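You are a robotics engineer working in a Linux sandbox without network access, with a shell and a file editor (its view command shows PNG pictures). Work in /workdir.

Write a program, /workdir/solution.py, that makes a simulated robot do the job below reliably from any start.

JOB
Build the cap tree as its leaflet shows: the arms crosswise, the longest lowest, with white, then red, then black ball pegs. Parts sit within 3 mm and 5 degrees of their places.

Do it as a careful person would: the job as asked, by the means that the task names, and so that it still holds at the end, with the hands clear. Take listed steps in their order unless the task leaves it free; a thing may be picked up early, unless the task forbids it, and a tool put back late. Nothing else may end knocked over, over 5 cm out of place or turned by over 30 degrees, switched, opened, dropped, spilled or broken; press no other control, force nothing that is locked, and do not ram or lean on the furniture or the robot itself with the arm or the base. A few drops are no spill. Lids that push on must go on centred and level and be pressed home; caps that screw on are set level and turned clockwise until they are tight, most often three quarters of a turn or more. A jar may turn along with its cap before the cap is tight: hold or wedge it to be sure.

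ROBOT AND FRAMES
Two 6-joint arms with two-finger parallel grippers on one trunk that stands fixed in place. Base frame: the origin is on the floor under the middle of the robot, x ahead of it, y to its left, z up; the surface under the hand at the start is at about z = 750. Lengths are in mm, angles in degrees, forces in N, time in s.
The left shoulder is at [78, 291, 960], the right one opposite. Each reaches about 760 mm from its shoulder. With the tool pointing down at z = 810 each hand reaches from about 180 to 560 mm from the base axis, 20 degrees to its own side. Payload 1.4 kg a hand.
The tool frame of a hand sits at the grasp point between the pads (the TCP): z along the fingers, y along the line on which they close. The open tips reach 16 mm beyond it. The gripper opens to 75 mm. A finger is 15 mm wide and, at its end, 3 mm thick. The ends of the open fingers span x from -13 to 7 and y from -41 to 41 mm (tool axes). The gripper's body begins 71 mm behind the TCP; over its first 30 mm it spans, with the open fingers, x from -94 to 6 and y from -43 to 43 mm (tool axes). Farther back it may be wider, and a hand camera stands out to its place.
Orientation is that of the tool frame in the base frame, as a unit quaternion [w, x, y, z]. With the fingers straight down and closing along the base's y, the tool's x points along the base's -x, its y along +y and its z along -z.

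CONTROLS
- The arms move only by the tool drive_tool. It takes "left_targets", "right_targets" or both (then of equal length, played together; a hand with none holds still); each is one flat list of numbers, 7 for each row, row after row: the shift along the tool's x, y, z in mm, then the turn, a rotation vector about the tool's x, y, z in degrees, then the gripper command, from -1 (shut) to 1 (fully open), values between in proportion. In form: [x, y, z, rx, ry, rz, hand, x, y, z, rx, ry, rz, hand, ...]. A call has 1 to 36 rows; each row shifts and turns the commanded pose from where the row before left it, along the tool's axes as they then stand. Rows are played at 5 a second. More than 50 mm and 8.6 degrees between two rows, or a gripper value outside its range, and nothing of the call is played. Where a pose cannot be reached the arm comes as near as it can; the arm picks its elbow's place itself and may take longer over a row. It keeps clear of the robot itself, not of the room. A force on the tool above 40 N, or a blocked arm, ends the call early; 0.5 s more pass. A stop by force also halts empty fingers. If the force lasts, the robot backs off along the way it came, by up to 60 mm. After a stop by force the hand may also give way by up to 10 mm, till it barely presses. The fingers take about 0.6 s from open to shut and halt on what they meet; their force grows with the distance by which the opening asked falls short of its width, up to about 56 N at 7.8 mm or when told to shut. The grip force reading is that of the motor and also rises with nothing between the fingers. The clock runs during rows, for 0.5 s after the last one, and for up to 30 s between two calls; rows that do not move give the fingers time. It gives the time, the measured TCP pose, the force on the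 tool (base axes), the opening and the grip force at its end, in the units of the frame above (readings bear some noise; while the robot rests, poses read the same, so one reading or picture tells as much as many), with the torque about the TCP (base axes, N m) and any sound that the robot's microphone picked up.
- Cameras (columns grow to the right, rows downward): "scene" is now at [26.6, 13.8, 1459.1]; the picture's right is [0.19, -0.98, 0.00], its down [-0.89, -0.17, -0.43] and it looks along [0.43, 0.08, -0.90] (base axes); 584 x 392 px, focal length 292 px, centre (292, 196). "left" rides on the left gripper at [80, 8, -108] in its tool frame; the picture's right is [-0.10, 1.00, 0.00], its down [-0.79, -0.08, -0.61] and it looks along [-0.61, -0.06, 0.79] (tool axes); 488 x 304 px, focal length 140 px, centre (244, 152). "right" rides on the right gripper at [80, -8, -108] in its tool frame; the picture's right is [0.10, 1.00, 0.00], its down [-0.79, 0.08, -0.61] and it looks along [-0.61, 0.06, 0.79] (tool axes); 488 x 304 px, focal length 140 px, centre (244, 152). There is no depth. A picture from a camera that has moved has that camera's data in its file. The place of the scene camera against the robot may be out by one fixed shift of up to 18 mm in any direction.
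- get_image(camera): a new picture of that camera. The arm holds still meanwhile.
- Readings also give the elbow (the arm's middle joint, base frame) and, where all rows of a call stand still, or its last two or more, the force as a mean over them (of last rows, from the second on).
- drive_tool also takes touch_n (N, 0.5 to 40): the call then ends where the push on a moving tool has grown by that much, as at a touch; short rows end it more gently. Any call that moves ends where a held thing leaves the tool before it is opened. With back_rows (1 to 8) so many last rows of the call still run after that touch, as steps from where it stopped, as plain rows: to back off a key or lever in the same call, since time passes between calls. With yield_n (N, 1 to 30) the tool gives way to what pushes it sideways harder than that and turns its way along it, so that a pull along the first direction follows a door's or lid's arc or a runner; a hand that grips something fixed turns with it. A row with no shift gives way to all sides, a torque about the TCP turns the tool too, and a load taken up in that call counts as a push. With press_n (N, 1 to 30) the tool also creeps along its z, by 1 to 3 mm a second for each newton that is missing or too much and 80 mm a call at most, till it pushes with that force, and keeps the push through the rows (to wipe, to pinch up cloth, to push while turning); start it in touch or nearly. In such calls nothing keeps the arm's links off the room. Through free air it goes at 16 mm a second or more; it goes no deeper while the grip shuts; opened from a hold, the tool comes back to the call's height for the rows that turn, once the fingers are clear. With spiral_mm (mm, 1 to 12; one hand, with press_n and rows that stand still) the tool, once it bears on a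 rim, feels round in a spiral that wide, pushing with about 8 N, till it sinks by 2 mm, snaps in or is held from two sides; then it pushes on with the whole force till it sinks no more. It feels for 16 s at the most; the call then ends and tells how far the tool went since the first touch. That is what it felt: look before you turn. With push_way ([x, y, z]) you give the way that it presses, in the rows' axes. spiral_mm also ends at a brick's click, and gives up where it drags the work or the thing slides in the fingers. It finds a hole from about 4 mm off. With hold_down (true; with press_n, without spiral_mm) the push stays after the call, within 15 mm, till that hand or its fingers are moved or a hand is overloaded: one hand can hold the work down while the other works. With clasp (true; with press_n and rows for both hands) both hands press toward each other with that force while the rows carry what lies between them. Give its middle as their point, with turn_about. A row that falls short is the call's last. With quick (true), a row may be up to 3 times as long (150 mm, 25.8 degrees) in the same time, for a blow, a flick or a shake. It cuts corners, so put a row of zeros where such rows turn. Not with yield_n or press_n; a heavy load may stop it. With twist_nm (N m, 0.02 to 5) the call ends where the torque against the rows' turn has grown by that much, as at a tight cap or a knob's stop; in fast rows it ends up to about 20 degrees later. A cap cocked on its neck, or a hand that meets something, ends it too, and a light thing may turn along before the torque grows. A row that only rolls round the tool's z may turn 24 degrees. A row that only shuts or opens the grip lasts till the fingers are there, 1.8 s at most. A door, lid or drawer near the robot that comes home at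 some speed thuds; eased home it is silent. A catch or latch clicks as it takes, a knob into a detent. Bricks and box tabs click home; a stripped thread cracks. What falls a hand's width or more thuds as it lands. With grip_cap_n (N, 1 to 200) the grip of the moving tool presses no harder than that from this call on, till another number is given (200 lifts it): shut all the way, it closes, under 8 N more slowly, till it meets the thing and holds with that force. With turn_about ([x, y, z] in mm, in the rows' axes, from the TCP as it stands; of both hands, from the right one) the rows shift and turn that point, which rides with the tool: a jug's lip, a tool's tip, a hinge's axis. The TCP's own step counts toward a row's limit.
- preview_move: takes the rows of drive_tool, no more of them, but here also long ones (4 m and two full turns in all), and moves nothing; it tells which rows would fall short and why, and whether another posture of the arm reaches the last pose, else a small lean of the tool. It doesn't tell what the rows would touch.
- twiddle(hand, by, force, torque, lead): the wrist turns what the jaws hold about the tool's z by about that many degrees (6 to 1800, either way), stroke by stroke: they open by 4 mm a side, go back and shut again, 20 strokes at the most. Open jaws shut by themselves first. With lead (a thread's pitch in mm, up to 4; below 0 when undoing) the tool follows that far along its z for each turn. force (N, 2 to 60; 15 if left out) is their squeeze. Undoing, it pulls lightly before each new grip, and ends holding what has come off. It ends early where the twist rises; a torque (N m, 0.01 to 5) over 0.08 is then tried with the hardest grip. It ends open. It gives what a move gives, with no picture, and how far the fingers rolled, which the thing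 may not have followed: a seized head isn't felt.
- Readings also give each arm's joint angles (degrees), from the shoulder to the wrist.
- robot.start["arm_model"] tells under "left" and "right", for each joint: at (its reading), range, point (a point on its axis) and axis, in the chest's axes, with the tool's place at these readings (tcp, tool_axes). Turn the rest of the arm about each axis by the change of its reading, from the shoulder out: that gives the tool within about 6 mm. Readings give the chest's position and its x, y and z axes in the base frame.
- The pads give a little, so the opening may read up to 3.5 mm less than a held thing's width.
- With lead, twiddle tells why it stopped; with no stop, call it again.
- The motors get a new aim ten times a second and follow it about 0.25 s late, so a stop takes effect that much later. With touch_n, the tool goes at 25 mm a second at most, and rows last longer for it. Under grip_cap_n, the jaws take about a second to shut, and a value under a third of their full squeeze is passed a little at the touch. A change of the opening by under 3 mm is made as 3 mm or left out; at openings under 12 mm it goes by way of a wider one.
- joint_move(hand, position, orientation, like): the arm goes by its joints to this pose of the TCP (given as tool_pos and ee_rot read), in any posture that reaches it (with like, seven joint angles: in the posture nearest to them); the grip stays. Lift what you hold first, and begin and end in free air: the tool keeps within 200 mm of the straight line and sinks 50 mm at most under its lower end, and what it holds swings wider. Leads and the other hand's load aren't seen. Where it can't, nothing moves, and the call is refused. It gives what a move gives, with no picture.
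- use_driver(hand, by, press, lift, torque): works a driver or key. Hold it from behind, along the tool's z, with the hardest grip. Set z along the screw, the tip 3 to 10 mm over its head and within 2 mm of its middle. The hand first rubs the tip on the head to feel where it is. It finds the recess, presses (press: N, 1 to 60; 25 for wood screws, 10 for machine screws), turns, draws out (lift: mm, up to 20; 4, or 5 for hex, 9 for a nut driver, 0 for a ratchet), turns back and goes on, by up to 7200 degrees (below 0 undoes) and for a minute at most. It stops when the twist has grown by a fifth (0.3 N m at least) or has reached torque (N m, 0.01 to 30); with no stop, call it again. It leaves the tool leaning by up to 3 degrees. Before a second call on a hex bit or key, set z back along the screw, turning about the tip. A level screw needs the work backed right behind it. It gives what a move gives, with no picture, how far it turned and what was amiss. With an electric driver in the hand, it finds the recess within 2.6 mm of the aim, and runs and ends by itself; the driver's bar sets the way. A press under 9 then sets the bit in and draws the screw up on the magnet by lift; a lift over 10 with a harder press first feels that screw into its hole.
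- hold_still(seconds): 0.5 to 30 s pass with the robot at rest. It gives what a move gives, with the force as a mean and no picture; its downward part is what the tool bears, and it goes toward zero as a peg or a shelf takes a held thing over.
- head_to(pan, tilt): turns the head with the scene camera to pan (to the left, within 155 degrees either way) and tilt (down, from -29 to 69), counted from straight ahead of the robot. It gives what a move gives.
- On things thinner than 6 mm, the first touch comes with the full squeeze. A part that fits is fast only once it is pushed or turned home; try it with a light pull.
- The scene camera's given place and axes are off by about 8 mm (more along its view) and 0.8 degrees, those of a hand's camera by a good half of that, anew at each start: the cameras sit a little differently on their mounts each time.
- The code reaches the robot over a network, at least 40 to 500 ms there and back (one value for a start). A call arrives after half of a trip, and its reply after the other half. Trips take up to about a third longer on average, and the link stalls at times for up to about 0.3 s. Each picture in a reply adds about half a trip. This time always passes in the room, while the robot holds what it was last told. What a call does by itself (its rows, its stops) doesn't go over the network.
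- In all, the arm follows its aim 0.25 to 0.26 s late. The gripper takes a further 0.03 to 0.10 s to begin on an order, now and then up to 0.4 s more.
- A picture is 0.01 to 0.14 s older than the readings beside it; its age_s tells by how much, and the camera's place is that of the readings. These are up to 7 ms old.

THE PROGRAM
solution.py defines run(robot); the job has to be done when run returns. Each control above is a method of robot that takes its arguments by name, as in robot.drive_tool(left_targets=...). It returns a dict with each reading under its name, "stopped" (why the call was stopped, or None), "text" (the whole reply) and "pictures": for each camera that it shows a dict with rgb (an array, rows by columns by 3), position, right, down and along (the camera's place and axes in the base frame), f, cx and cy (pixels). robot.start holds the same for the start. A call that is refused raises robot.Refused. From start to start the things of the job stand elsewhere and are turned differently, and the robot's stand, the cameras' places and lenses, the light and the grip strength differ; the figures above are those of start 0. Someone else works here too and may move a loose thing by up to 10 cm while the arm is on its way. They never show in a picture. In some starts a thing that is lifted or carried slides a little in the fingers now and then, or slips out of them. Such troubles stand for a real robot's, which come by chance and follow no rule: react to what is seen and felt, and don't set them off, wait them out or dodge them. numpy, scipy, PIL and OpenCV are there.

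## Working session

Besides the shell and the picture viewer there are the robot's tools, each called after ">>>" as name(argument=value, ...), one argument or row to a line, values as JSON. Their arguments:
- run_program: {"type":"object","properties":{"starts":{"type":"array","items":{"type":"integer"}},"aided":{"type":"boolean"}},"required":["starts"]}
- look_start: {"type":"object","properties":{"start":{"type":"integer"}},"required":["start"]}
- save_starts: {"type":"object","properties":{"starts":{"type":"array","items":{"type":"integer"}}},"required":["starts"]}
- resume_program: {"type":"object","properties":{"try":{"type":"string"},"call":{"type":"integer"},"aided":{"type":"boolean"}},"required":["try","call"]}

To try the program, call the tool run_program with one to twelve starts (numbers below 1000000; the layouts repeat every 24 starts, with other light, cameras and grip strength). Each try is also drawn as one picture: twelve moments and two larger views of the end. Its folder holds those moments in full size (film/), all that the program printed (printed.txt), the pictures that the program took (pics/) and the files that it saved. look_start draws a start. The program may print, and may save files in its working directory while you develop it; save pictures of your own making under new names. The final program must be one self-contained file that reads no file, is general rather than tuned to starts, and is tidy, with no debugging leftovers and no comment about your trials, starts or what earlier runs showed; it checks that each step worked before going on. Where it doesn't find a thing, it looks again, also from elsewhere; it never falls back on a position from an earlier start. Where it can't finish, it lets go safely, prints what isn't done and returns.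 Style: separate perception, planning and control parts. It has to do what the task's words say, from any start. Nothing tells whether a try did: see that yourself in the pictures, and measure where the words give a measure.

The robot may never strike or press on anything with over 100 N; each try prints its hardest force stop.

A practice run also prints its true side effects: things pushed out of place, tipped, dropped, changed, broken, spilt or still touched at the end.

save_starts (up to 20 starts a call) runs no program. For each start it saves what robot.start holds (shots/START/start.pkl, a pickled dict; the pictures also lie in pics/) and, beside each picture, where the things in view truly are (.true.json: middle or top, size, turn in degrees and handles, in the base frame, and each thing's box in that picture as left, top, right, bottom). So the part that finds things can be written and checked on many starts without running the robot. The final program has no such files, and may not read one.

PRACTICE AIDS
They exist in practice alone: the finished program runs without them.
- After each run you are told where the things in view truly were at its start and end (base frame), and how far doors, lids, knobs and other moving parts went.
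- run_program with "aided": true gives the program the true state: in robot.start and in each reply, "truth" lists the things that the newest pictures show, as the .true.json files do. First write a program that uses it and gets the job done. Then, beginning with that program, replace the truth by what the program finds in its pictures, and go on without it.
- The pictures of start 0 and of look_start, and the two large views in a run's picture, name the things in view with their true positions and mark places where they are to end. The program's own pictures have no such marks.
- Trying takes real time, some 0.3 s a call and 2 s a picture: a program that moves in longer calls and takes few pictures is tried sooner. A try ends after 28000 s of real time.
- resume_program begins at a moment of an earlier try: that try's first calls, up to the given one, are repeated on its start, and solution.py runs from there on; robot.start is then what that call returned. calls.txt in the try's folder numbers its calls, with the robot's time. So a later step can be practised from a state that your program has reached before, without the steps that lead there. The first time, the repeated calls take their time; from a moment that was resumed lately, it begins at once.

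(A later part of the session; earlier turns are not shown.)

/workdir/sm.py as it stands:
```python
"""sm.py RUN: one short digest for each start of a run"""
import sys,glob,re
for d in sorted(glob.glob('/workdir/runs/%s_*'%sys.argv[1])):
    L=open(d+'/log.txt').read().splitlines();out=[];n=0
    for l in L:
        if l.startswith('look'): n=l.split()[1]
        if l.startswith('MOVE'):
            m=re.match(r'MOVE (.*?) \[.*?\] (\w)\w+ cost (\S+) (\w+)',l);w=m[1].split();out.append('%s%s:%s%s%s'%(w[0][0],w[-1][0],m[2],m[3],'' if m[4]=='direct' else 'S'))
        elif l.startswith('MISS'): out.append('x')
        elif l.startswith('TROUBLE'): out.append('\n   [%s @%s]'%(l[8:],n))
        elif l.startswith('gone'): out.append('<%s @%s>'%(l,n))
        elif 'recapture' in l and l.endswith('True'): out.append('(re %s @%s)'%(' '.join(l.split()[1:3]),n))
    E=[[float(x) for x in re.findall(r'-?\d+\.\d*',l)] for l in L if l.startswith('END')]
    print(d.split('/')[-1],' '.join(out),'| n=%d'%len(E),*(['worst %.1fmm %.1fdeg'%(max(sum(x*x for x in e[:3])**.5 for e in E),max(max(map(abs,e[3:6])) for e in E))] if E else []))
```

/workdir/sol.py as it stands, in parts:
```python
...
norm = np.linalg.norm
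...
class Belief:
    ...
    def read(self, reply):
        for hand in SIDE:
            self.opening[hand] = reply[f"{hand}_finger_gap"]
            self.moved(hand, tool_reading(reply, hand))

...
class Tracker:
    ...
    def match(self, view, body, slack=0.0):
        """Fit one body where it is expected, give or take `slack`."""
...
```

>>> run_program(
  starts=[0,1,2,3,4,5,6,7],
  aided=true,
)

```text
start 0: the program ran to its end; ended at 857 s after 571 calls; force stops 0; side effects: none; picture: runs/016_start0/film.png
truly, at the start (base frame, mm): tree foot middle [343.0, 88.0, 819.0], turned 94.0 degrees; long arm middle [365.0, 330.0, 765.0], turned 0.0 degrees; ball peg middle [241.0, -175.0, 788.0], turned 180.0 degrees; ball peg middle [299.0, -159.0, 788.0], turned -15.0 degrees; trunk block middle [539.0, 105.0, 810.0], turned 120.0 degrees; medium arm middle [365.0, 395.0, 765.0], turned 0.0 degrees; ball peg middle [384.0, -45.0, 790.0], turned -90.0 degrees; ball peg middle [182.0, -102.0, 780.0], turned 139.0 degrees; trunk block middle [454.0, -180.0, 810.0], turned 5.0 degrees; short arm middle [365.0, 265.0, 765.0], turned 0.0 degrees; ball peg middle [590.0, -109.0, 766.0], turned -59.0 degrees; ball peg middle [312.0, -45.0, 790.0], turned -90.0 degrees; tree top middle [517.0, -189.0, 796.0], turned -179.0 degrees; cap tree board middle [365.0, 120.0, 761.0], turned -90.0 degrees; cap brush middle [459.0, -328.0, 766.0], turned -62.0 degrees; lint roller roll middle [472.0, -507.0, 776.0], turned to 0.0 degrees (shut 0.0, open 360.0)
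truly, at the end (base frame, mm): tree foot middle [343.0, 88.0, 819.0], turned 94.0 degrees; long arm middle [343.0, 88.0, 855.0], turned 4.0 degrees; ball peg middle [487.0, 97.0, 879.0], turned -109.0 degrees; ball peg middle [199.0, 79.0, 879.0], turned -89.0 degrees; trunk block middle [343.0, 88.0, 1000.0], turned -175.0 degrees; medium arm middle [343.0, 88.0, 941.0], turned -85.0 degrees; ball peg middle [334.0, 202.0, 965.0], turned -160.0 degrees; ball peg middle [352.0, -25.0, 965.0], turned 80.0 degrees; trunk block middle [343.0, 88.0, 914.0], turned 95.0 degrees; short arm middle [343.0, 88.0, 1027.0], turned 6.0 degrees; ball peg middle [427.0, 97.0, 1051.0], turned -125.0 degrees; ball peg middle [259.0, 80.0, 1051.0], turned -116.0 degrees; tree top middle [343.0, 88.0, 1072.0], turned -84.0 degrees; lint roller roll middle [472.0, -507.0, 776.0], turned to 0.0 degrees (shut 0.0, open 360.0); cap brush middle [459.0, -328.0, 766.0], turned -62.0 degrees; lint roller middle [465.0, -558.0, 776.0], turned 82.0 degrees
truly, parts that move: lint roller roll turns from 0 (shut) to 360 (open) degrees: 0 at the start, 0 to 0 on the way, 0 at the end
Trouble: the white peg is not seen in the hand.
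Trouble: the medium arm is not where it was.
Trouble: the right hand met something.
Trouble: the right hand met something.
The cap tree is built.
pics 146 t 1167

start 1: the program ran to its end; ended at 840 s after 543 calls; force stops 0; side effects: none; picture: runs/016_start1/film.png
truly, at the start (base frame, mm): tree foot middle [476.0, 143.0, 819.0], turned -94.0 degrees; long arm middle [515.0, 380.0, 765.0], turned 0.0 degrees; ball peg middle [334.0, 2.0, 780.0], turned -143.0 degrees; ball peg middle [477.0, -159.0, 780.0], turned 39.0 degrees; trunk block middle [686.0, 115.0, 810.0], turned -32.0 degrees; medium arm middle [515.0, 445.0, 765.0], turned 0.0 degrees; ball peg middle [391.0, -145.0, 780.0], turned -76.0 degrees; ball peg middle [534.0, 5.0, 790.0], turned 23.0 degrees; trunk block middle [640.0, -30.0, 810.0], turned -90.0 degrees; short arm middle [550.0, 291.0, 765.0], turned 179.0 degrees; ball peg middle [591.0, -147.0, 780.0], turned 75.0 degrees; ball peg middle [462.0, 5.0, 790.0], turned -90.0 degrees; tree top middle [661.0, -92.0, 796.0], turned 158.0 degrees; cap tree board middle [515.0, 170.0, 761.0], turned -90.0 degrees; cap brush middle [609.0, -278.0, 766.0], turned -62.0 degrees
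truly, at the end (base frame, mm): tree foot middle [476.0, 143.0, 819.0], turned -94.0 degrees; long arm middle [476.0, 143.0, 855.0], turned -5.0 degrees; ball peg middle [620.0, 130.0, 879.0], turned -111.0 degrees; ball peg middle [333.0, 155.0, 879.0], turned 136.0 degrees; trunk block middle [476.0, 143.0, 1000.0], turned -93.0 degrees; medium arm middle [476.0, 143.0, 941.0], turned -94.0 degrees; ball peg middle [484.0, 256.0, 965.0], turned 34.0 degrees; ball peg middle [467.0, 29.0, 965.0], turned -59.0 degrees; trunk block middle [476.0, 143.0, 914.0], turned -4.0 degrees; short arm middle [476.0, 143.0, 1027.0], turned 178.0 degrees; ball peg middle [392.0, 146.0, 1051.0], turned 155.0 degrees; ball peg middle [560.0, 140.0, 1051.0], turned -150.0 degrees; tree top middle [476.0, 143.0, 1072.0], turned 176.0 degrees; lint roller roll middle [622.0, -457.0, 776.0], turned to 0.0 degrees (shut 0.0, open 360.0); lint roller middle [615.0, -508.0, 776.0], turned 82.0 degrees
truly, parts that move: lint roller roll turns from 0 (shut) to 360 (open) degrees: 0 at the start, 0 to 0 on the way, 0 at the end
Trouble: the short arm is not where it was.
Trouble: the long arm slipped out of the fingers.
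Trouble: the left arm met something on its way.
The cap tree is built.
pics 139 t 1142

start 2: the program ran to its end; ended at 1356 s after 539 calls; force stops 0; side effects: none; picture: runs/016_start2/film.png
truly, at the start (base frame, mm): tree foot middle [487.0, 66.0, 819.0], turned -91.0 degrees; long arm middle [471.0, 276.0, 765.0], turned -1.0 degrees; ball peg middle [286.0, -246.0, 780.0], turned -98.0 degrees; ball peg middle [585.0, -137.0, 788.0], turned 58.0 degrees; trunk block middle [632.0, 96.0, 810.0], turned 142.0 degrees; medium arm middle [472.0, 341.0, 765.0], turned -1.0 degrees; ball peg middle [484.0, -99.0, 790.0], turned -91.0 degrees; ball peg middle [339.0, -172.0, 790.0], turned -91.0 degrees; trunk block middle [421.0, -319.0, 767.0], turned -174.0 degrees; short arm middle [470.0, 211.0, 765.0], turned -1.0 degrees; ball peg middle [524.0, -192.0, 788.0], turned 178.0 degrees; ball peg middle [368.0, -257.0, 780.0], turned 74.0 degrees; tree top middle [597.0, -231.0, 796.0], turned 133.0 degrees; cap tree board middle [467.0, 66.0, 761.0], turned -91.0 degrees; lint roller roll middle [572.0, -557.0, 776.0], turned to 0.0 degrees (shut 0.0, open 360.0); cap brush middle [559.0, -378.0, 766.0], turned -62.0 degrees
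truly, at the end (base frame, mm): tree foot middle [487.0, 66.0, 819.0], turned -91.0 degrees; long arm middle [488.0, 65.0, 855.0], turned -1.0 degrees; ball peg middle [632.0, 62.0, 879.0], turned -67.0 degrees; ball peg middle [344.0, 68.0, 879.0], turned 106.0 degrees; trunk block middle [488.0, 66.0, 914.0], turned -1.0 degrees; medium arm middle [488.0, 66.0, 941.0], turned -92.0 degrees; ball peg middle [484.0, -99.0, 790.0], turned -91.0 degrees; ball peg middle [339.0, -172.0, 790.0], turned -91.0 degrees; trunk block middle [421.0, -319.0, 767.0], turned -174.0 degrees; short arm middle [470.0, 211.0, 765.0], turned -1.0 degrees; ball peg middle [524.0, -192.0, 788.0], turned 178.0 degrees; ball peg middle [368.0, -257.0, 780.0], turned 74.0 degrees; tree top middle [597.0, -231.0, 796.0], turned 133.0 degrees; cap brush middle [559.0, -378.0, 766.0], turned -62.0 degrees; box lid middle [613.0, 558.0, 850.0], turned -88.0 degrees; lint roller roll middle [572.0, -557.0, 776.0], turned to 0.0 degrees (shut 0.0, open 360.0)
truly, parts that move: lint roller roll turns from 0 (shut) to 360 (open) degrees: 0 at the start, 0 to 0 on the way, 0 at the end
Trouble: not found: block, black peg.
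Trouble: not found: block, black peg.
Trouble: not found: block.
Trouble: something has been moved.
Trouble: the block is not where it was.
Trouble: not found: block.
Trouble: not found: block.
Trouble: not found: block.
Trouble: not found: block.
Trouble: not found: block.
Trouble: not found: block.
Trouble: not found: block.
Trouble: not found: block.
Trouble: not found: block.
Trouble: not found: block.
Trouble: not found: block.
Trouble: not found: block.
Trouble: not found: block.
Trouble: not found: block.
Trouble: not found: block.
Trouble: not found: block.
Not done: block, red peg, red peg, short arm, top, black peg, black peg.
pics 196 t 1423

start 3: the program ran to its end; ended at 700 s after 501 calls; force stops 0; side effects: none; picture: runs/016_start3/film.png
truly, at the start (base frame, mm): tree foot middle [433.0, 41.0, 819.0], turned 172.0 degrees; long arm middle [528.0, 274.0, 765.0], turned -3.0 degrees; ball peg middle [381.0, -92.0, 790.0], turned -93.0 degrees; ball peg middle [448.0, -171.0, 790.0], turned -93.0 degrees; trunk block middle [681.0, 98.0, 810.0], turned -145.0 degrees; medium arm middle [532.0, 339.0, 765.0], turned -3.0 degrees; ball peg middle [558.0, -153.0, 788.0], turned 135.0 degrees; ball peg middle [388.0, -232.0, 788.0], turned -145.0 degrees; trunk block middle [654.0, -151.0, 810.0], turned 41.0 degrees; short arm middle [525.0, 192.0, 765.0], turned -176.0 degrees; ball peg middle [453.0, -238.0, 788.0], turned 61.0 degrees; ball peg middle [452.0, -97.0, 790.0], turned -93.0 degrees; tree top middle [594.0, -233.0, 796.0], turned 4.0 degrees; box lid middle [663.0, 558.0, 850.0], turned -88.0 degrees; baseball cap middle [672.0, 564.0, 799.0], its own corners [[523.0, 630.0, 765.0], [533.0, 480.0, 763.0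], [743.0, 488.0, 765.0], [800.0, 657.0, 812.0]], 68% lying open; baseball cap middle [669.0, 564.0, 796.0], its own corners [[533.0, 636.0, 756.0], [539.0, 482.0, 756.0], [747.0, 503.0, 764.0], [748.0, 638.0, 766.0]], 70% lying open
truly, at the end (base frame, mm): tree foot middle [433.0, 41.0, 819.0], turned 172.0 degrees; long arm middle [433.0, 41.0, 855.0], turned -9.0 degrees; ball peg middle [576.0, 19.0, 879.0], turned -104.0 degrees; ball peg middle [291.0, 63.0, 879.0], turned -129.0 degrees; trunk block middle [433.0, 41.0, 1000.0], turned -97.0 degrees; medium arm middle [433.0, 41.0, 941.0], turned -96.0 degrees; ball peg middle [421.0, -73.0, 965.0], turned -176.0 degrees; ball peg middle [445.0, 154.0, 965.0], turned -151.0 degrees; trunk block middle [433.0, 41.0, 914.0], turned 82.0 degrees; short arm middle [433.0, 41.0, 1027.0], turned 173.0 degrees; ball peg middle [349.0, 51.0, 1051.0], turned 151.0 degrees; ball peg middle [516.0, 31.0, 1051.0], turned -130.0 degrees; tree top middle [433.0, 41.0, 1072.0], turned -7.0 degrees; cap brush middle [609.0, -378.0, 766.0], turned -62.0 degrees
truly, parts that move: lint roller roll turns from 0 (shut) to 360 (open) degrees: 0 at the start, 0 to 0 on the way, 0 at the end
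The cap tree is built.
pics 129 t 1039

start 4: the program ran to its end; ended at 776 s after 512 calls; force stops 0; side effects: none; picture: runs/016_start4/film.png
truly, at the start (base frame, mm): tree foot middle [386.0, 62.0, 819.0], turned 100.0 degrees; long arm middle [465.0, 280.0, 765.0], turned 0.0 degrees; ball peg middle [340.0, -95.0, 790.0], turned -90.0 degrees; ball peg middle [412.0, -170.0, 790.0], turned -90.0 degrees; trunk block middle [525.0, -11.0, 810.0], turned 124.0 degrees; medium arm middle [451.0, 372.0, 765.0], turned -166.0 degrees; ball peg middle [702.0, -107.0, 766.0], turned 71.0 degrees; ball peg middle [340.0, -170.0, 790.0], turned -90.0 degrees; trunk block middle [586.0, -172.0, 810.0], turned -96.0 degrees; short arm middle [465.0, 215.0, 765.0], turned 0.0 degrees; ball peg middle [575.0, -358.0, 766.0], turned 43.0 degrees; ball peg middle [360.0, -229.0, 788.0], turned -160.0 degrees; tree top middle [573.0, -280.0, 772.0], turned 69.0 degrees; cap tree board middle [465.0, 70.0, 761.0], turned -90.0 degrees; cap brush middle [554.0, -389.0, 766.0], turned -56.0 degrees
truly, at the end (base frame, mm): tree foot middle [386.0, 62.0, 819.0], turned 101.0 degrees; long arm middle [386.0, 62.0, 855.0], turned 11.0 degrees; ball peg middle [528.0, 90.0, 879.0], turned -81.0 degrees; ball peg middle [245.0, 35.0, 879.0], turned -47.0 degrees; trunk block middle [386.0, 62.0, 914.0], turned 101.0 degrees; medium arm middle [386.0, 62.0, 941.0], turned 101.0 degrees; ball peg middle [408.0, -50.0, 965.0], turned -147.0 degrees; ball peg middle [364.0, 173.0, 965.0], turned -89.0 degrees; trunk block middle [386.0, 62.0, 1000.0], turned -80.0 degrees; short arm middle [386.0, 62.0, 1027.0], turned 11.0 degrees; ball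 peg middle [303.0, 47.0, 1051.0], turned 58.0 degrees; ball peg middle [468.0, 78.0, 1051.0], turned 175.0 degrees; tree top middle [386.0, 62.0, 1072.0], turned -169.0 degrees; cap brush middle [557.0, -406.0, 766.0], turned -46.0 degrees; box lid middle [613.0, 558.0, 850.0], turned -88.0 degrees; lint roller roll middle [572.0, -557.0, 776.0], turned to 0.0 degrees (shut 0.0, open 360.0)
truly, parts that move: lint roller roll turns from 0 (shut) to 360 (open) degrees: 0 at the start, 0 to 0 on the way, 0 at the end
Trouble: the right hand met something.
Trouble: the black peg lies otherwise than thought.
The cap tree is built.
pics 131 t 1012

start 5: the program ran to its end; ended at 795 s after 312 calls; force stops 0; side effects: none; picture: runs/016_start5/film.png
truly, at the start (base frame, mm): tree foot middle [340.0, 63.0, 819.0], turned 91.0 degrees; long arm middle [362.0, 280.0, 765.0], turned 0.0 degrees; ball peg middle [238.0, -95.0, 790.0], turned -90.0 degrees; ball peg middle [376.0, -369.0, 766.0], turned -149.0 degrees; trunk block middle [578.0, -76.0, 767.0], turned 27.0 degrees; medium arm middle [388.0, 432.0, 757.0], turned 4.0 degrees; ball peg middle [382.0, -95.0, 790.0], turned -90.0 degrees; ball peg middle [217.0, -229.0, 788.0], turned 114.0 degrees; trunk block middle [277.0, -234.0, 810.0], turned -8.0 degrees; short arm middle [362.0, 215.0, 765.0], turned 0.0 degrees; ball peg middle [459.0, -101.0, 788.0], turned 115.0 degrees; ball peg middle [310.0, -95.0, 790.0], turned -90.0 degrees; tree top middle [447.0, -197.0, 796.0], turned 62.0 degrees; cap tree board middle [363.0, 70.0, 761.0], turned -90.0 degrees; cap brush middle [459.0, -378.0, 766.0], turned -62.0 degrees
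truly, at the end (base frame, mm): tree foot middle [340.0, 63.0, 819.0], turned 91.0 degrees; long arm middle [339.0, 63.0, 855.0], turned 2.0 degrees; ball peg middle [196.0, 58.0, 879.0], turned 169.0 degrees; ball peg middle [483.0, 68.0, 879.0], turned -176.0 degrees; trunk block middle [578.0, -76.0, 767.0], turned 27.0 degrees; medium arm middle [388.0, 432.0, 757.0], turned 4.0 degrees; ball peg middle [382.0, -95.0, 790.0], turned -90.0 degrees; ball peg middle [217.0, -229.0, 788.0], turned 114.0 degrees; trunk block middle [340.0, 64.0, 914.0], turned 2.0 degrees; short arm middle [410.0, 340.0, 765.0], turned 0.0 degrees; ball peg middle [459.0, -100.0, 788.0], turned 115.0 degrees; ball peg middle [310.0, -95.0, 790.0], turned -90.0 degrees; tree top middle [447.0, -197.0, 796.0], turned 62.0 degrees; cap brush middle [461.0, -378.0, 766.0], turned -68.0 degrees; box lid middle [513.0, 558.0, 850.0], turned -88.0 degrees; lint roller roll middle [472.0, -557.0, 776.0], turned to 0.0 degrees (shut 0.0, open 360.0)
truly, parts that move: lint roller roll turns from 0 (shut) to 360 (open) degrees: 0 at the start, 0 to 0 on the way, 0 at the end
Trouble: no way to bring the medium arm to its place.
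Trouble: no free way for the left arm.
Trouble: no free way for the left arm.
Trouble: no free way for the left arm.
Trouble: no free way for the left arm.
Trouble: no free way for the left arm.
Trouble: no free way for the left arm.
Trouble: no free way for the left arm.
Trouble: no free way for the left arm.
Trouble: no way to bring the medium arm to its place.
Trouble: no way to bring the medium arm to its place.
Trouble: no free way for the left arm.
Trouble: no way to bring the medium arm to its place.
Trouble: no way to bring the medium arm to its place.
Trouble: no way to bring the medium arm to its place.
Trouble: no way to bring the medium arm to its place.
Trouble: no way to bring the medium arm to its place.
Trouble: no way to bring the medium arm to its place.
Trouble: no way to bring the medium arm to its place.
Trouble: no way to bring the medium arm to its place.
Trouble: no way to bring the medium arm to its place.
Not done: medium arm, block, red peg, red peg, short arm, top, black peg, black peg.
pics 106 t 927

start 6: the program ran to its end; ended at 404 s after 263 calls; force stops 0; side effects: tree peg white1 is still touched; picture: runs/016_start6/film.png
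truly, at the start (base frame, mm): tree foot middle [485.0, 20.0, 819.0], turned -90.0 degrees; long arm middle [465.0, 230.0, 765.0], turned 0.0 degrees; ball peg middle [610.0, -185.0, 788.0], turned 15.0 degrees; ball peg middle [412.0, -220.0, 790.0], turned -90.0 degrees; trunk block middle [614.0, 32.0, 810.0], turned -173.0 degrees; medium arm middle [465.0, 295.0, 765.0], turned 0.0 degrees; ball peg middle [512.0, -297.0, 780.0], turned 52.0 degrees; ball peg middle [548.0, -202.0, 788.0], turned -174.0 degrees; trunk block middle [530.0, -141.0, 810.0], turned -100.0 degrees; short arm middle [465.0, 165.0, 765.0], turned 0.0 degrees; ball peg middle [399.0, -272.0, 788.0], turned -94.0 degrees; ball peg middle [295.0, -308.0, 780.0], turned -3.0 degrees; tree top middle [569.0, -330.0, 772.0], turned -22.0 degrees; cap tree board middle [465.0, 20.0, 761.0], turned -90.0 degrees; box lid middle [613.0, 508.0, 850.0], turned -88.0 degrees; baseball cap middle [622.0, 514.0, 799.0], its own corners [[473.0, 580.0, 765.0], [483.0, 430.0, 763.0], [693.0, 438.0, 765.0], [750.0, 607.0, 812.0]], 68% lying open
truly, at the end (base frame, mm): tree foot middle [485.0, 20.0, 819.0], turned -90.0 degrees; long arm middle [485.0, 20.0, 855.0], turned 0.0 degrees; ball peg middle [610.0, -185.0, 788.0], turned 15.0 degrees; ball peg middle [246.0, 439.0, 992.0], turned -36.0 degrees; trunk block middle [375.0, 387.0, 802.0], turned -120.0 degrees; medium arm middle [465.0, 295.0, 765.0], turned 0.0 degrees; ball peg middle [512.0, -297.0, 780.0], turned 52.0 degrees; ball peg middle [548.0, -202.0, 788.0], turned -174.0 degrees; trunk block middle [485.0, 20.0, 914.0], turned -90.0 degrees; short arm middle [465.0, 165.0, 765.0], turned 0.0 degrees; ball peg middle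 [399.0, -272.0, 788.0], turned -94.0 degrees; ball peg middle [295.0, -308.0, 780.0], turned -3.0 degrees; tree top middle [569.0, -330.0, 772.0], turned -22.0 degrees; cap brush middle [557.0, -429.0, 766.0], turned -60.0 degrees; box lid middle [613.0, 508.0, 850.0], turned -88.0 degrees; baseball cap middle [622.0, 514.0, 799.0], its own corners [[473.0, 580.0, 765.0], [483.0, 430.0, 763.0], [693.0, 438.0, 765.0], [750.0, 607.0, 812.0]], 68% lying open
truly, parts that move: lint roller roll turns from 0 (shut) to 360 (open) degrees: 0 at the start, 0 to 0 on the way, 0 at the end
Trouble: the block lies otherwise than thought.
Trouble: the white peg does not go into its seat.
Trouble: no place to set the white peg down.
Trouble: no place to set the white peg down.
Trouble: no place to set the white peg down.
Trouble: no place to set the white peg down.
Trouble: no place to set the white peg down.
Trouble: no place to set the white peg down.
Trouble: no place to set the white peg down.
Trouble: no place to set the white peg down.
Trouble: no place to set the white peg down.
Trouble: no place to set the white peg down.
Trouble: no place to set the white peg down.
Trouble: no place to set the white peg down.
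Trouble: no place to set the white peg down.
Trouble: no place to set the white peg down.
Trouble: no place to set the white peg down.
Trouble: no place to set the white peg down.
Trouble: no place to set the white peg down.
Trouble: no place to set the white peg down.
Trouble: no place to set the white peg down.
Trouble: no place to set the white peg down.
Trouble: no place to set the white peg down.
Trouble: no place to set the white peg down.
Not done: white peg, white peg, medium arm, block, red peg, red peg, short arm, top, black peg, black peg.
pics 61 t 582

start 7: the program ran to its end; ended at 1003 s after 607 calls; force stops 0; side effects: none; picture: runs/016_start7/film.png
truly, at the start (base frame, mm): tree foot middle [486.0, 59.0, 819.0], turned -61.0 degrees; long arm middle [515.0, 280.0, 765.0], turned 0.0 degrees; ball peg middle [471.0, -207.0, 788.0], turned -93.0 degrees; ball peg middle [549.0, -251.0, 780.0], turned 62.0 degrees; trunk block middle [689.0, -54.0, 810.0], turned -148.0 degrees; medium arm middle [515.0, 345.0, 765.0], turned 0.0 degrees; ball peg middle [534.0, -95.0, 790.0], turned -90.0 degrees; ball peg middle [409.0, -206.0, 788.0], turned -76.0 degrees; trunk block middle [640.0, -130.0, 810.0], turned -90.0 degrees; short arm middle [515.0, 215.0, 765.0], turned 0.0 degrees; ball peg middle [534.0, -170.0, 790.0], turned -90.0 degrees; ball peg middle [347.0, -251.0, 780.0], turned 121.0 degrees; tree top middle [646.0, -223.0, 796.0], turned -2.0 degrees; cap tree board middle [515.0, 70.0, 761.0], turned -90.0 degrees; lint roller roll middle [622.0, -557.0, 776.0], turned to 0.0 degrees (shut 0.0, open 360.0); cap brush middle [609.0, -378.0, 766.0], turned -62.0 degrees
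truly, at the end (base frame, mm): tree foot middle [486.0, 59.0, 819.0], turned -61.0 degrees; long arm middle [486.0, 59.0, 855.0], turned 31.0 degrees; ball peg middle [610.0, 132.0, 879.0], turned -102.0 degrees; ball peg middle [362.0, -15.0, 879.0], turned 100.0 degrees; trunk block middle [486.0, 59.0, 1000.0], turned -150.0 degrees; medium arm middle [486.0, 59.0, 941.0], turned -60.0 degrees; ball peg middle [429.0, 157.0, 965.0], turned -112.0 degrees; ball peg middle [544.0, -39.0, 965.0], turned -2.0 degrees; trunk block middle [486.0, 59.0, 914.0], turned -61.0 degrees; short arm middle [486.0, 59.0, 1027.0], turned 30.0 degrees; ball peg middle [413.0, 18.0, 1051.0], turned -9.0 degrees; ball peg middle [559.0, 101.0, 1051.0], turned 150.0 degrees; tree top middle [486.0, 59.0, 1072.0], turned -61.0 degrees; cap brush middle [609.0, -378.0, 766.0], turned -62.0 degrees; lint roller roll middle [622.0, -557.0, 776.0], turned to 0.0 degrees (shut 0.0, open 360.0)
truly, parts that move: lint roller roll turns from 0 (shut) to 360 (open) degrees: 0 at the start, 0 to 0 on the way, 0 at the end
Trouble: the long arm is not where it was.
Trouble: the right arm met something on its way.
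Trouble: the top slipped out of the fingers.
The cap tree is built.
pics 156 t 1310
```

```bash
cd /workdir && sed -i 's/^    print(d.split.*$/    out=[o for i,o in enumerate(out) if not (o[:1]=="\\n" and sum(p.split("@")[0]==o.split("@")[0] for p in out[:i])>1)]\n&/' sm.py && python3 sm.py 016 | cut -c1-260
```

```text
016_start0 bb:l3.6S la:l0.3 bb:r0.0 wp:l0.1 wp:l0.0 
   [the white peg is not seen in the hand @42] wp:l3.6S wp:r0.0 x x x ma:l0.4 
   [the medium arm is not where it was @63] ma:l2.2 bb:l0.1 rp:r2.6 rp:r3.0 
   [the right hand met something @93] rp:r3.7 
   [the right hand met something @94] rp:r4.9 x sa:l4.8 tt:r0.5 bp:r1.6 bp:r6.9S bp:r2.4 x | n=12 worst 4.6mm 1.5deg
016_start1 bb:l3.9S sa:l4.6S 
   [the short arm is not where it was @15] la:l0.6 
   [the long arm slipped out of the fingers @22] 
   [the left arm met something on its way @22] la:l2.6 bb:r5.7 wp:l0.4 x wp:r0.0 x x x ma:l3.4 (re medium arm @71) bb:l0.0 (re block here @80) rp:l0.0 rp:r1.0 sa:l3.1 tt:r3.2 bp:r1.4 bp:l9.2S bp:l4.9 | n=12 worst 3.9mm 2.2deg
016_start2 
   [not found: block, black peg @16] 
   [not found: block, black peg @27] 
   [not found: block @38] bb:l3.5S la:l0.8 x bb:l0.0 
   [something has been moved @67] bb:r1.2 wp:r0.1 wp:l2.5 ma:l1.8 x bb:r10.6S 
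   [the block is not where it was @111] 
   [not found: block @116] | n=5 worst 2.1mm 2.2deg
016_start3 sa:l4.6S la:l0.3 x bb:r1.2 x wp:l0.3 wp:r0.0 ma:l0.9 bb:l2.2 rp:l0.7 x x x rp:r0.0 x x sa:l1.3 tt:r0.7 bp:r0.2 bp:r3.3 x | n=12 worst 4.0mm 2.2deg
016_start4 la:l0.2 bb:r0.0 wp:l0.0 wp:r0.0 x ma:l0.6 bb:r0.1 rp:r7.0S rp:l0.0 x rp:r0.3 sa:l5.4 tt:r2.6 bp:r3.2 
   [the right hand met something @104] bp:r5.3S bp:r0.4 (re black peg @111) 
   [the black peg lies otherwise than thought @111] bp:r1.5 bp:l1.3 x | n=12 worst 1.9mm 1.2deg
016_start5 sa:l4.4S la:l0.3 (re foot here @22) bb:r0.0 wp:r1.0 wp:r0.3 
   [no way to bring the medium arm to its place @50] ma:l15.9S 
   [no free way for the left arm @55] ma:l18.9S 
   [no free way for the left arm @55] ma:l21.9S ma:l24.9S ma:l27.9S ma:l30.9S ma:l33.9S ma:l36.9S 
   [no way to bring the medium arm to its place @55] ma:l38.6S | n=4 worst 3.2mm 1.3deg
016_start6 bb:r7.5S 
   [the block lies otherwise than thought @11] bb:l6.9S la:l0.6 bb:r0.1 wp:l1.1 x x x x x x x x (re white peg @54) x x x x 
   [the white peg does not go into its seat @60] 
   [no place to set the white peg down @60] 
   [no place to set the white peg down @60] | n=2 worst 0.3mm 0.6deg
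016_start7 la:l0.5 
   [the long arm is not where it was @9] la:l10.2S la:l3.4 bb:r0.2 wp:l1.3 x x x x x x x wp:r0.0 x x ma:l1.7 bb:r6.6 rp:r0.9 rp:r0.4 sa:l9.4S sa:r4.9 tt:r1.2 
   [the right arm met something on its way @117] tt:r4.4S 
   [the top slipped out of the fingers @117] tt:r12.2S tt:r3.2 bp:r0.7 bp:l2.2 | n=12 worst 4.9mm 1.9deg
```

View /workdir/runs/016_start7/film.png

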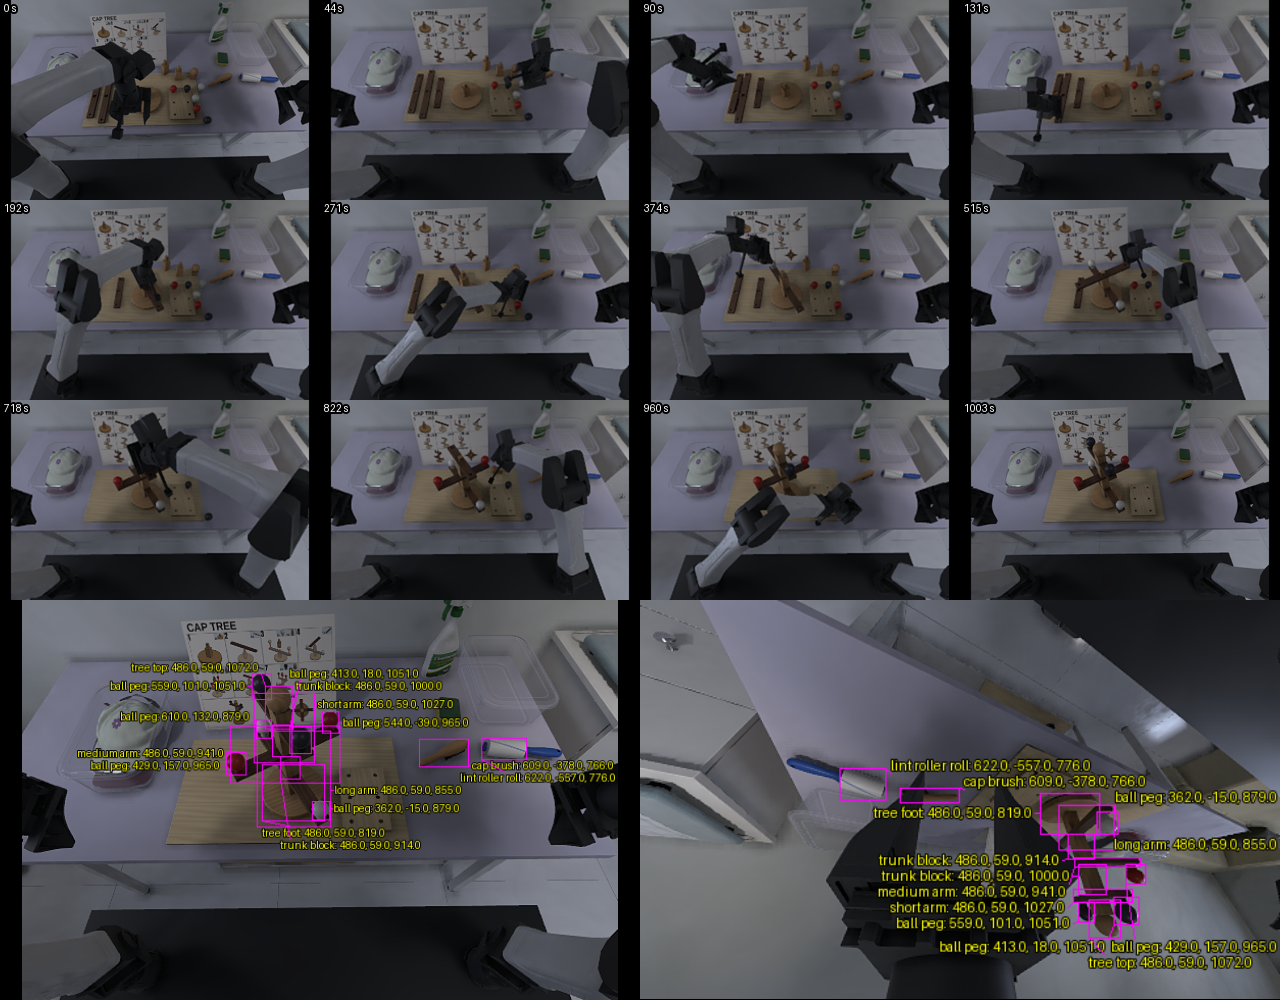

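```bash
cd /workdir && awk '/^MOVE white/{c++} c==1' runs/016_start6/log.txt | grep -E "^MOVE|held|ready|probe|in hand|^look" | cut -c1-150 | head -42; awk '/^MOVE white/{c++} c==1' runs/016_start7/log.txt | grep -E "^MOVE|held|ready|probe|after" | cut -c1-150 | head -22
```

```text
MOVE white peg [ 409.4 -247.1  802.4] left cost 1.1 direct griptilt 50 op 55 z [ 19. -74. -64.] [ 65. -40. -64.]
look 34 left t343 reg 0.75 bb:70/86 tt:69/47 wp:85/92 rp:86/81 rp:79/76 wp:71/84 bp:85/77 bp:91/83
look 35 left t346 reg 0.74 bb:71/89 tt:71/32 wp:78/72 rp:85/75 rp:82/70 wp:69/80 bp:78/82 bp:89/81
look 36 left t353 reg 0.71 bb:66/87 tt:67/36 rp:84/79 rp:85/80 wp:70/79 bp:82/75 bp:88/81
   held white peg [ 408.  -247.7  825. ] tilt 0 err [-5.   0.1 -0.6 -0.  -0.3]
look 37 left t361 reg 0.76 bb:84/90 la:86/96 tt:77/59 rp:75/86 rp:88/80 wp:69/93
   in hand q0.79 c0.59 [-0.7  0.7  0.1  0.7 -0.7 -3.9] False
look 38 left t365 reg 0.75 bb:70/89 la:90/98 tt:63/66 rp:75/86 rp:81/83 wp:56/92
   in hand q0.78 c0.61 [-0.8  0.7 -0.   0.4 -0.7 -2.4] False
look 39 left t368 reg 0.78 bb:72/87 la:91/98 tt:66/71 rp:80/86 rp:80/85 wp:66/91
   in hand q0.76 c0.59 [-1.2  0.9  0.2  0.6 -0.4 -3. ] False
   ready white peg off [-0.2  0.4 14.7  0.1  0.   0. ] bt 0.3 true 0 relerr [-2.2  0.8  1.5  1.3 -1.9]
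   probe white peg off [-0.8  0.3  9.6  0.2  0.2  0. ] bt 0.3 true 2 relerr [-1.8  0.6  1.3  1.3  0.1]
look 40 left t376 reg 0.60 bb:74/97 la:89/98 tt:70/58 rp:76/83 rp:81/79 wp:65/96
   in hand q0.75 c0.56 [-0.6  0.8 -0.1  0.7  0.2 -4.4] False
look 41 left t382 reg 0.75 bb:70/78 la:90/98 tt:64/62 rp:77/81 rp:80/75 wp:73/90
   in hand q0.72 c0.54 [-1.   1.   0.2  0.4 -0.5 -3.5] False
   ready white peg off [-0.1  0.  15.3  0.1 -0.1 -0. ] bt 0.2 true 0 relerr [-2.2  1.4  1.9  1.4 -1.8]
   probe white peg off [ 0.8  0.5 11.5  0.  -0.1 -0. ] bt 0.2 true 1 relerr [-2.2  2.9  1.1  1.4 -0.9]
look 42 left t394 reg 0.77 bb:77/78 la:88/98 tt:69/62 rp:76/85 rp:80/58 wp:62/90
   in hand q0.70 c0.55 [-1.1  1.   0.2  0.4 -0.5 -3.3] False
   ready white peg off [ 1.3 -0.9 15.7  0.1 -0.2 -0. ] bt 0.2 true 0 relerr [-2.8  1.5  2.1  1.5 -1.8]
   probe white peg off [ 2.  -0.8  9.9 -0.3 -0.  -0. ] bt 0.2 true 2 relerr [-2.   2.8  0.3  1.5 -0. ]
look 43 left t402 reg 0.60 bb:84/89 la:88/98 tt:76/65 rp:74/85 rp:82/83 wp:51/92
   in hand q0.69 c0.56 [-0.4  0.7 -0.1  0.2 -0.2 -2. ] False
look 44 left t407 reg 0.76 bb:65/83 la:91/98 tt:67/63 rp:75/84 rp:82/77 wp:56/92
   in hand q0.71 c0.55 [-1.1  0.9  0.2  0.3 -0.4 -1.8] False
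   ready white peg off [-1.1  0.5 16.9 -0.1 -0.1 -0. ] bt 0.1 true 0 relerr [-3.1  1.   0.2  1.8 -2. ]
   probe white peg off [-1.7  2.   8.3 -0.1 -0.   0. ] bt 0.1 true 2 relerr [-2.7  2.4  1.6  1.8 -0. ]
look 45 left t414 reg 0.50 bb:78/97 la:90/98 tt:69/60 rp:77/90 rp:80/84 wp:62/96
   in hand q0.73 c0.57 [-0.4  0.7 -0.1 -0.1 -0.  -0.6] False
look 46 left t421 reg 0.81 bb:79/80 la:90/98 tt:64/67 rp:81/85 rp:79/82 wp:69/91
   in hand q0.77 c0.57 [-0.5  0.7  0.   0.2 -0.5 -2. ] False
   ready white peg off [ 0.4  1.9 14.4  0.2  0.1 -0. ] bt 0.2 true 0 relerr [-3.4  3.2  1.4  1.9 -1.8]
   probe white peg off [ 2.1  1.2  8.4 -0.4 -0.4 -0. ] bt 0.2 true 3 relerr [-3.   1.4  1.4  0.9  1.1]
look 47 left t429 reg 0.58 bb:82/68 la:90/98 wp:66/96
   in hand q0.79 c0.56 [-0.6  0.7  0.1  0.2 -0.4 -2.1] False
look 48 left t437 reg 0.75 bb:69/75 la:89/98 tt:73/60 rp:71/81 rp:82/74 wp:56/89
   in hand q0.73 c0.50 [-0.6  0.6  0.2  0.4 -0.1 -2.9] False
   ready white peg off [ 0.5 -2.2 19.5 -0.3 -0.3  0. ] bt 0.5 true 0 relerr [-3.4  0.9  1.7  1.1 -1.1]
   probe white peg off [-0.6 -1.9  8.2 -0.4 -0.4  0. ] bt 0.5 true 3 relerr [-3.6  0.3  1.4  1.1  2. ]
look 49 left t448 reg 0.53 bb:75/97 la:89/97 tt:67/54 rp:75/84 rp:83/71 wp:48/86
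MOVE white peg [ 470.4 -191.9  800.3] left cost 1.3 direct griptilt 51 op 55 z [ 60. -50. -62.] [ 51. -60. -62.]
   held white peg [ 469.4 -189.9  820.9] tilt 0 err [ 5.2 -0.6  0.3  0.   0.2]
   ready white peg off [-0.1 -0.  16.1  0.2  0.  -0. ] bt 0.9 true 0 relerr [-0.1  2.3  0.1 -0.5 -0.8]
   probe white peg off [ 0.5  0.4  7.8  0.3 -0.2 -0. ] bt 0.9 true 1 relerr [ 0.7  0.5 -0.1 -1.5  0.3]
   ready white peg off [-0.3 -0.  15.  -0.2  0.1  0. ] bt 0.7 true 0 relerr [ 0.1  1.4  1.  -0.9 -1. ]
   probe white peg off [ 0.7 -0.2 10.9 -0.1 -0.3 -0. ] bt 0.7 true 1 relerr [-0.1  1.3 -0.1 -0.9 -0.3]
   ready white peg off [ 1.7 -1.7 16.2  0.  -0.3 -0. ] bt 0.7 true 0 relerr [-0.1 -0.3 -0.9 -0.7 -1.1]
   probe white peg off [ 1.1 -1.4  8.   0.   0.1  0. ] bt 0.7 true 2 relerr [-1.7  2.2 -0.1  0.3  1.1]
   ready white peg off [-1.2  0.3 16.4 -0.1 -0.3 -0. ] bt 0.7 true 0 relerr [-1.2  3.  -0.1  0.4 -1.3]
   probe white peg off [-0.5  0.7  9.8 -0.1 -0.3 -0. ] bt 0.7 true 1 relerr [ 0.7  1.2 -0.7 -0.6 -0.3]
   ready white peg off [-0.2  1.4 13.1 -0.3  0.1  0. ] bt 0.6 true 0 relerr [ 0.1  4.   0.2 -0.3 -1. ]
   probe white peg off [ 1.1  0.1 10.3 -0.2 -0.2  0. ] bt 0.6 true 1 relerr [-0.6  2.7 -0.6 -0.3  0.7]
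   ready white peg off [-1.4 -0.9 17.1  0.  -0.1 -0. ] bt 0.8 true 0 relerr [-0.   1.6  0.5 -0.4 -1.1]
   probe white peg off [-0.2 -0.5  9.4 -0.  -0.1 -0. ] bt 0.8 true 2 relerr [ 0.2  2.   0.8 -0.4  0.9]
   ready white peg off [ 2.4 -3.6 17.6 -0.1  0.1  0. ] bt 0.8 true 0 relerr [-1.2  4.1 -1.   0.7 -1. ]
   probe white peg off [ 2.2 -2.4  7.2 -0.1 -0.3 -0. ] bt 0.8 true 3 relerr [-0.7  5.3 -0.4  0.7  1.7]
   ready white peg off [-1.1  2.6 17.7 -0.2 -0.2  0. ] bt 0.7 true 0 relerr [-0.9  2.4 -1.   0.1 -1.3]
   probe white peg off [-3.1  2.2  7.6  0.2  0.2 -0. ] bt 0.7 true 0 relerr [-3.   2.9 -1.1  1.1 -0.8]
   after white peg off [-0.3  0.7 -0.1  0.7 -0.5 -0. ] bt 1.4 true 1 relerr [-0.   0.1  0.5 -1.2 -0.2]
```

```bash
cd /workdir && cat > t20.py <<'E'
import re,glob,numpy as np,sys
from collections import defaultdict
np.set_printoptions(precision=1,suppress=True,linewidth=200)
vec=lambda s:np.array(s.split(),float)
D=defaultdict(list)
for f in sorted(sum((glob.glob('runs/%s_*/log.txt'%a) for a in sys.argv[1:]),[])):
    for part in open(f).read().split('\nMOVE ')[1:]:
        m=re.match(r'(.*?) \[.*griptilt (\d+).* z \[(.*?)\] \[(.*?)\]',part)
        if 'direct' not in part.split('\n')[0]: continue
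        z=vec(m[4]);s=z[:2]/np.linalg.norm(z[:2]);c=np.array([-s[1],s[0]])
        R=re.findall(r'ready .*relerr \[(.*?)\]',part);H=re.findall(r'in hand .*?\[(.*?)\]',part);P=re.findall(r'probe .*? off \[(.*?)\]',part)
        if R and H:
            r,h,p=vec(R[0]),vec(H[0]),vec(P[-1]);D[m[1]].append([int(m[2]),r[:2]@s,r[:2]@c,r[2],h[:2]@s,p[:2]@s,len(P)-1,int(f.split('start')[1].split('/')[0])])
print('tilt along across z | fit-along | final-along misses')
for k,v in D.items():
    v=np.array(v);print(k,len(v),'mean',v.mean(0)[:7],'sd',v.std(0)[1:6],'first-try',(v[:,6]==0).mean().round(2))
    if k=='white peg' and len(sys.argv)<4: print(v[v[:,0].argsort()])
E
python3 t20.py 015 016
```

```text
tilt along across z | fit-along | final-along misses
long arm 12 mean [22.8  1.2 -0.3 -0.6 -0.2  0.9  0.3] sd [0.6 0.8 0.7 0.4 0.7] first-try 0.75
block 19 mean [37.9  0.5 -0.2  0.3  0.1  0.4  0.1] sd [0.9 0.9 0.6 0.3 0.8] first-try 0.89
white peg 21 mean [34.3 -1.1  0.5  0.9 -0.4 -0.8  1.7] sd [1.1 0.9 0.9 0.4 1.1] first-try 0.48
[[20.   0.6 -0.8  0.  -0.6  0.3  0.   5. ]
 [29.  -1.2  0.1  1.5 -0.5 -0.4  0.  24. ]
 [29.  -1.5  0.8  1.7  0.2 -1.1  1.  41. ]
 [29.  -3.6  0.5  1.6 -0.1  1.6  2.  24. ]
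 [29.  -1.8 -1.6  1.2 -0.4 -1.7  3.   0. ]
 [29.   0.5  0.7  1.3 -1.2 -0.4  0.   0. ]
 [29.  -0.2  0.2 -0.8  0.3 -0.6  0.   2. ]
 [29.  -1.4 -0.9  0.5  0.1 -0.5  0.  44. ]
 [29.  -1.6  0.9  1.3  0.6 -1.2  1.   4. ]
 [29.  -0.1  0.3 -0.4 -0.2 -1.1  0.   3. ]
 [29.  -0.6  0.8  2.  -0.5  0.1  0.   4. ]
 [29.  -0.1  0.5  1.3 -0.6 -2.6  3.   1. ]
 [29.  -0.6  1.7 -1.  -0.5  0.5  2.   7. ]
 [40.  -2.1  2.6  1.6 -0.9 -0.6  1.   1. ]
 [40.  -1.8  1.   2.1 -0.  -1.9  3.  44. ]
 [40.  -2.   0.5  1.3 -0.4 -1.2  1.  41. ]
 [40.   0.6  0.4  0.6 -0.5 -0.5  0.   3. ]
 [42.  -1.8  1.3  1.8 -0.6 -1.2  0.   2. ]
 [50.  -2.3 -0.5  1.5 -1.   0.1 11.   6. ]
 [50.  -0.1  0.3  0.3 -0.2  0.1  0.   5. ]
 [51.  -1.8  1.4  0.1 -0.5 -3.7  7.   7. ]]
medium arm 9 mean [34.3 -0.4 -0.1  0.  -0.3  0.3  0.2] sd [1.1 1.3 1.  0.3 0.4] first-try 0.78
red peg 13 mean [41.2 -0.9 -0.   0.3 -0.2 -0.4  0.7] sd [0.9 1.1 0.7 0.3 0.7] first-try 0.54
short arm 5 mean [39.8 -0.5 -0.  -0.2  0.1  0.4  0. ] sd [0.7 1.  0.4 0.3 0.4] first-try 1.0
top 5 mean [55.8  0.5  0.1  0.2  0.2  0.1  0. ] sd [0.5 0.9 0.4 0.4 0.5] first-try 1.0
black peg 10 mean [49.3 -0.5 -0.2 -0.1 -0.2  0.   0.3] sd [0.8 1.  0.4 0.3 0.5] first-try 0.7
```

```bash
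cd /workdir && python3 - <<'E'
import cv2,numpy as np
ims=[cv2.imread('runs/016_start6/o041_left.jpg')[130:480,280:700],cv2.imread('runs/016_start6/o036_left.jpg')[130:480,280:700]]
cv2.imwrite('v/a.png',cv2.resize(np.hstack(ims),None,fx=2,fy=2,interpolation=cv2.INTER_CUBIC))
E
```

```text
(no output)
```

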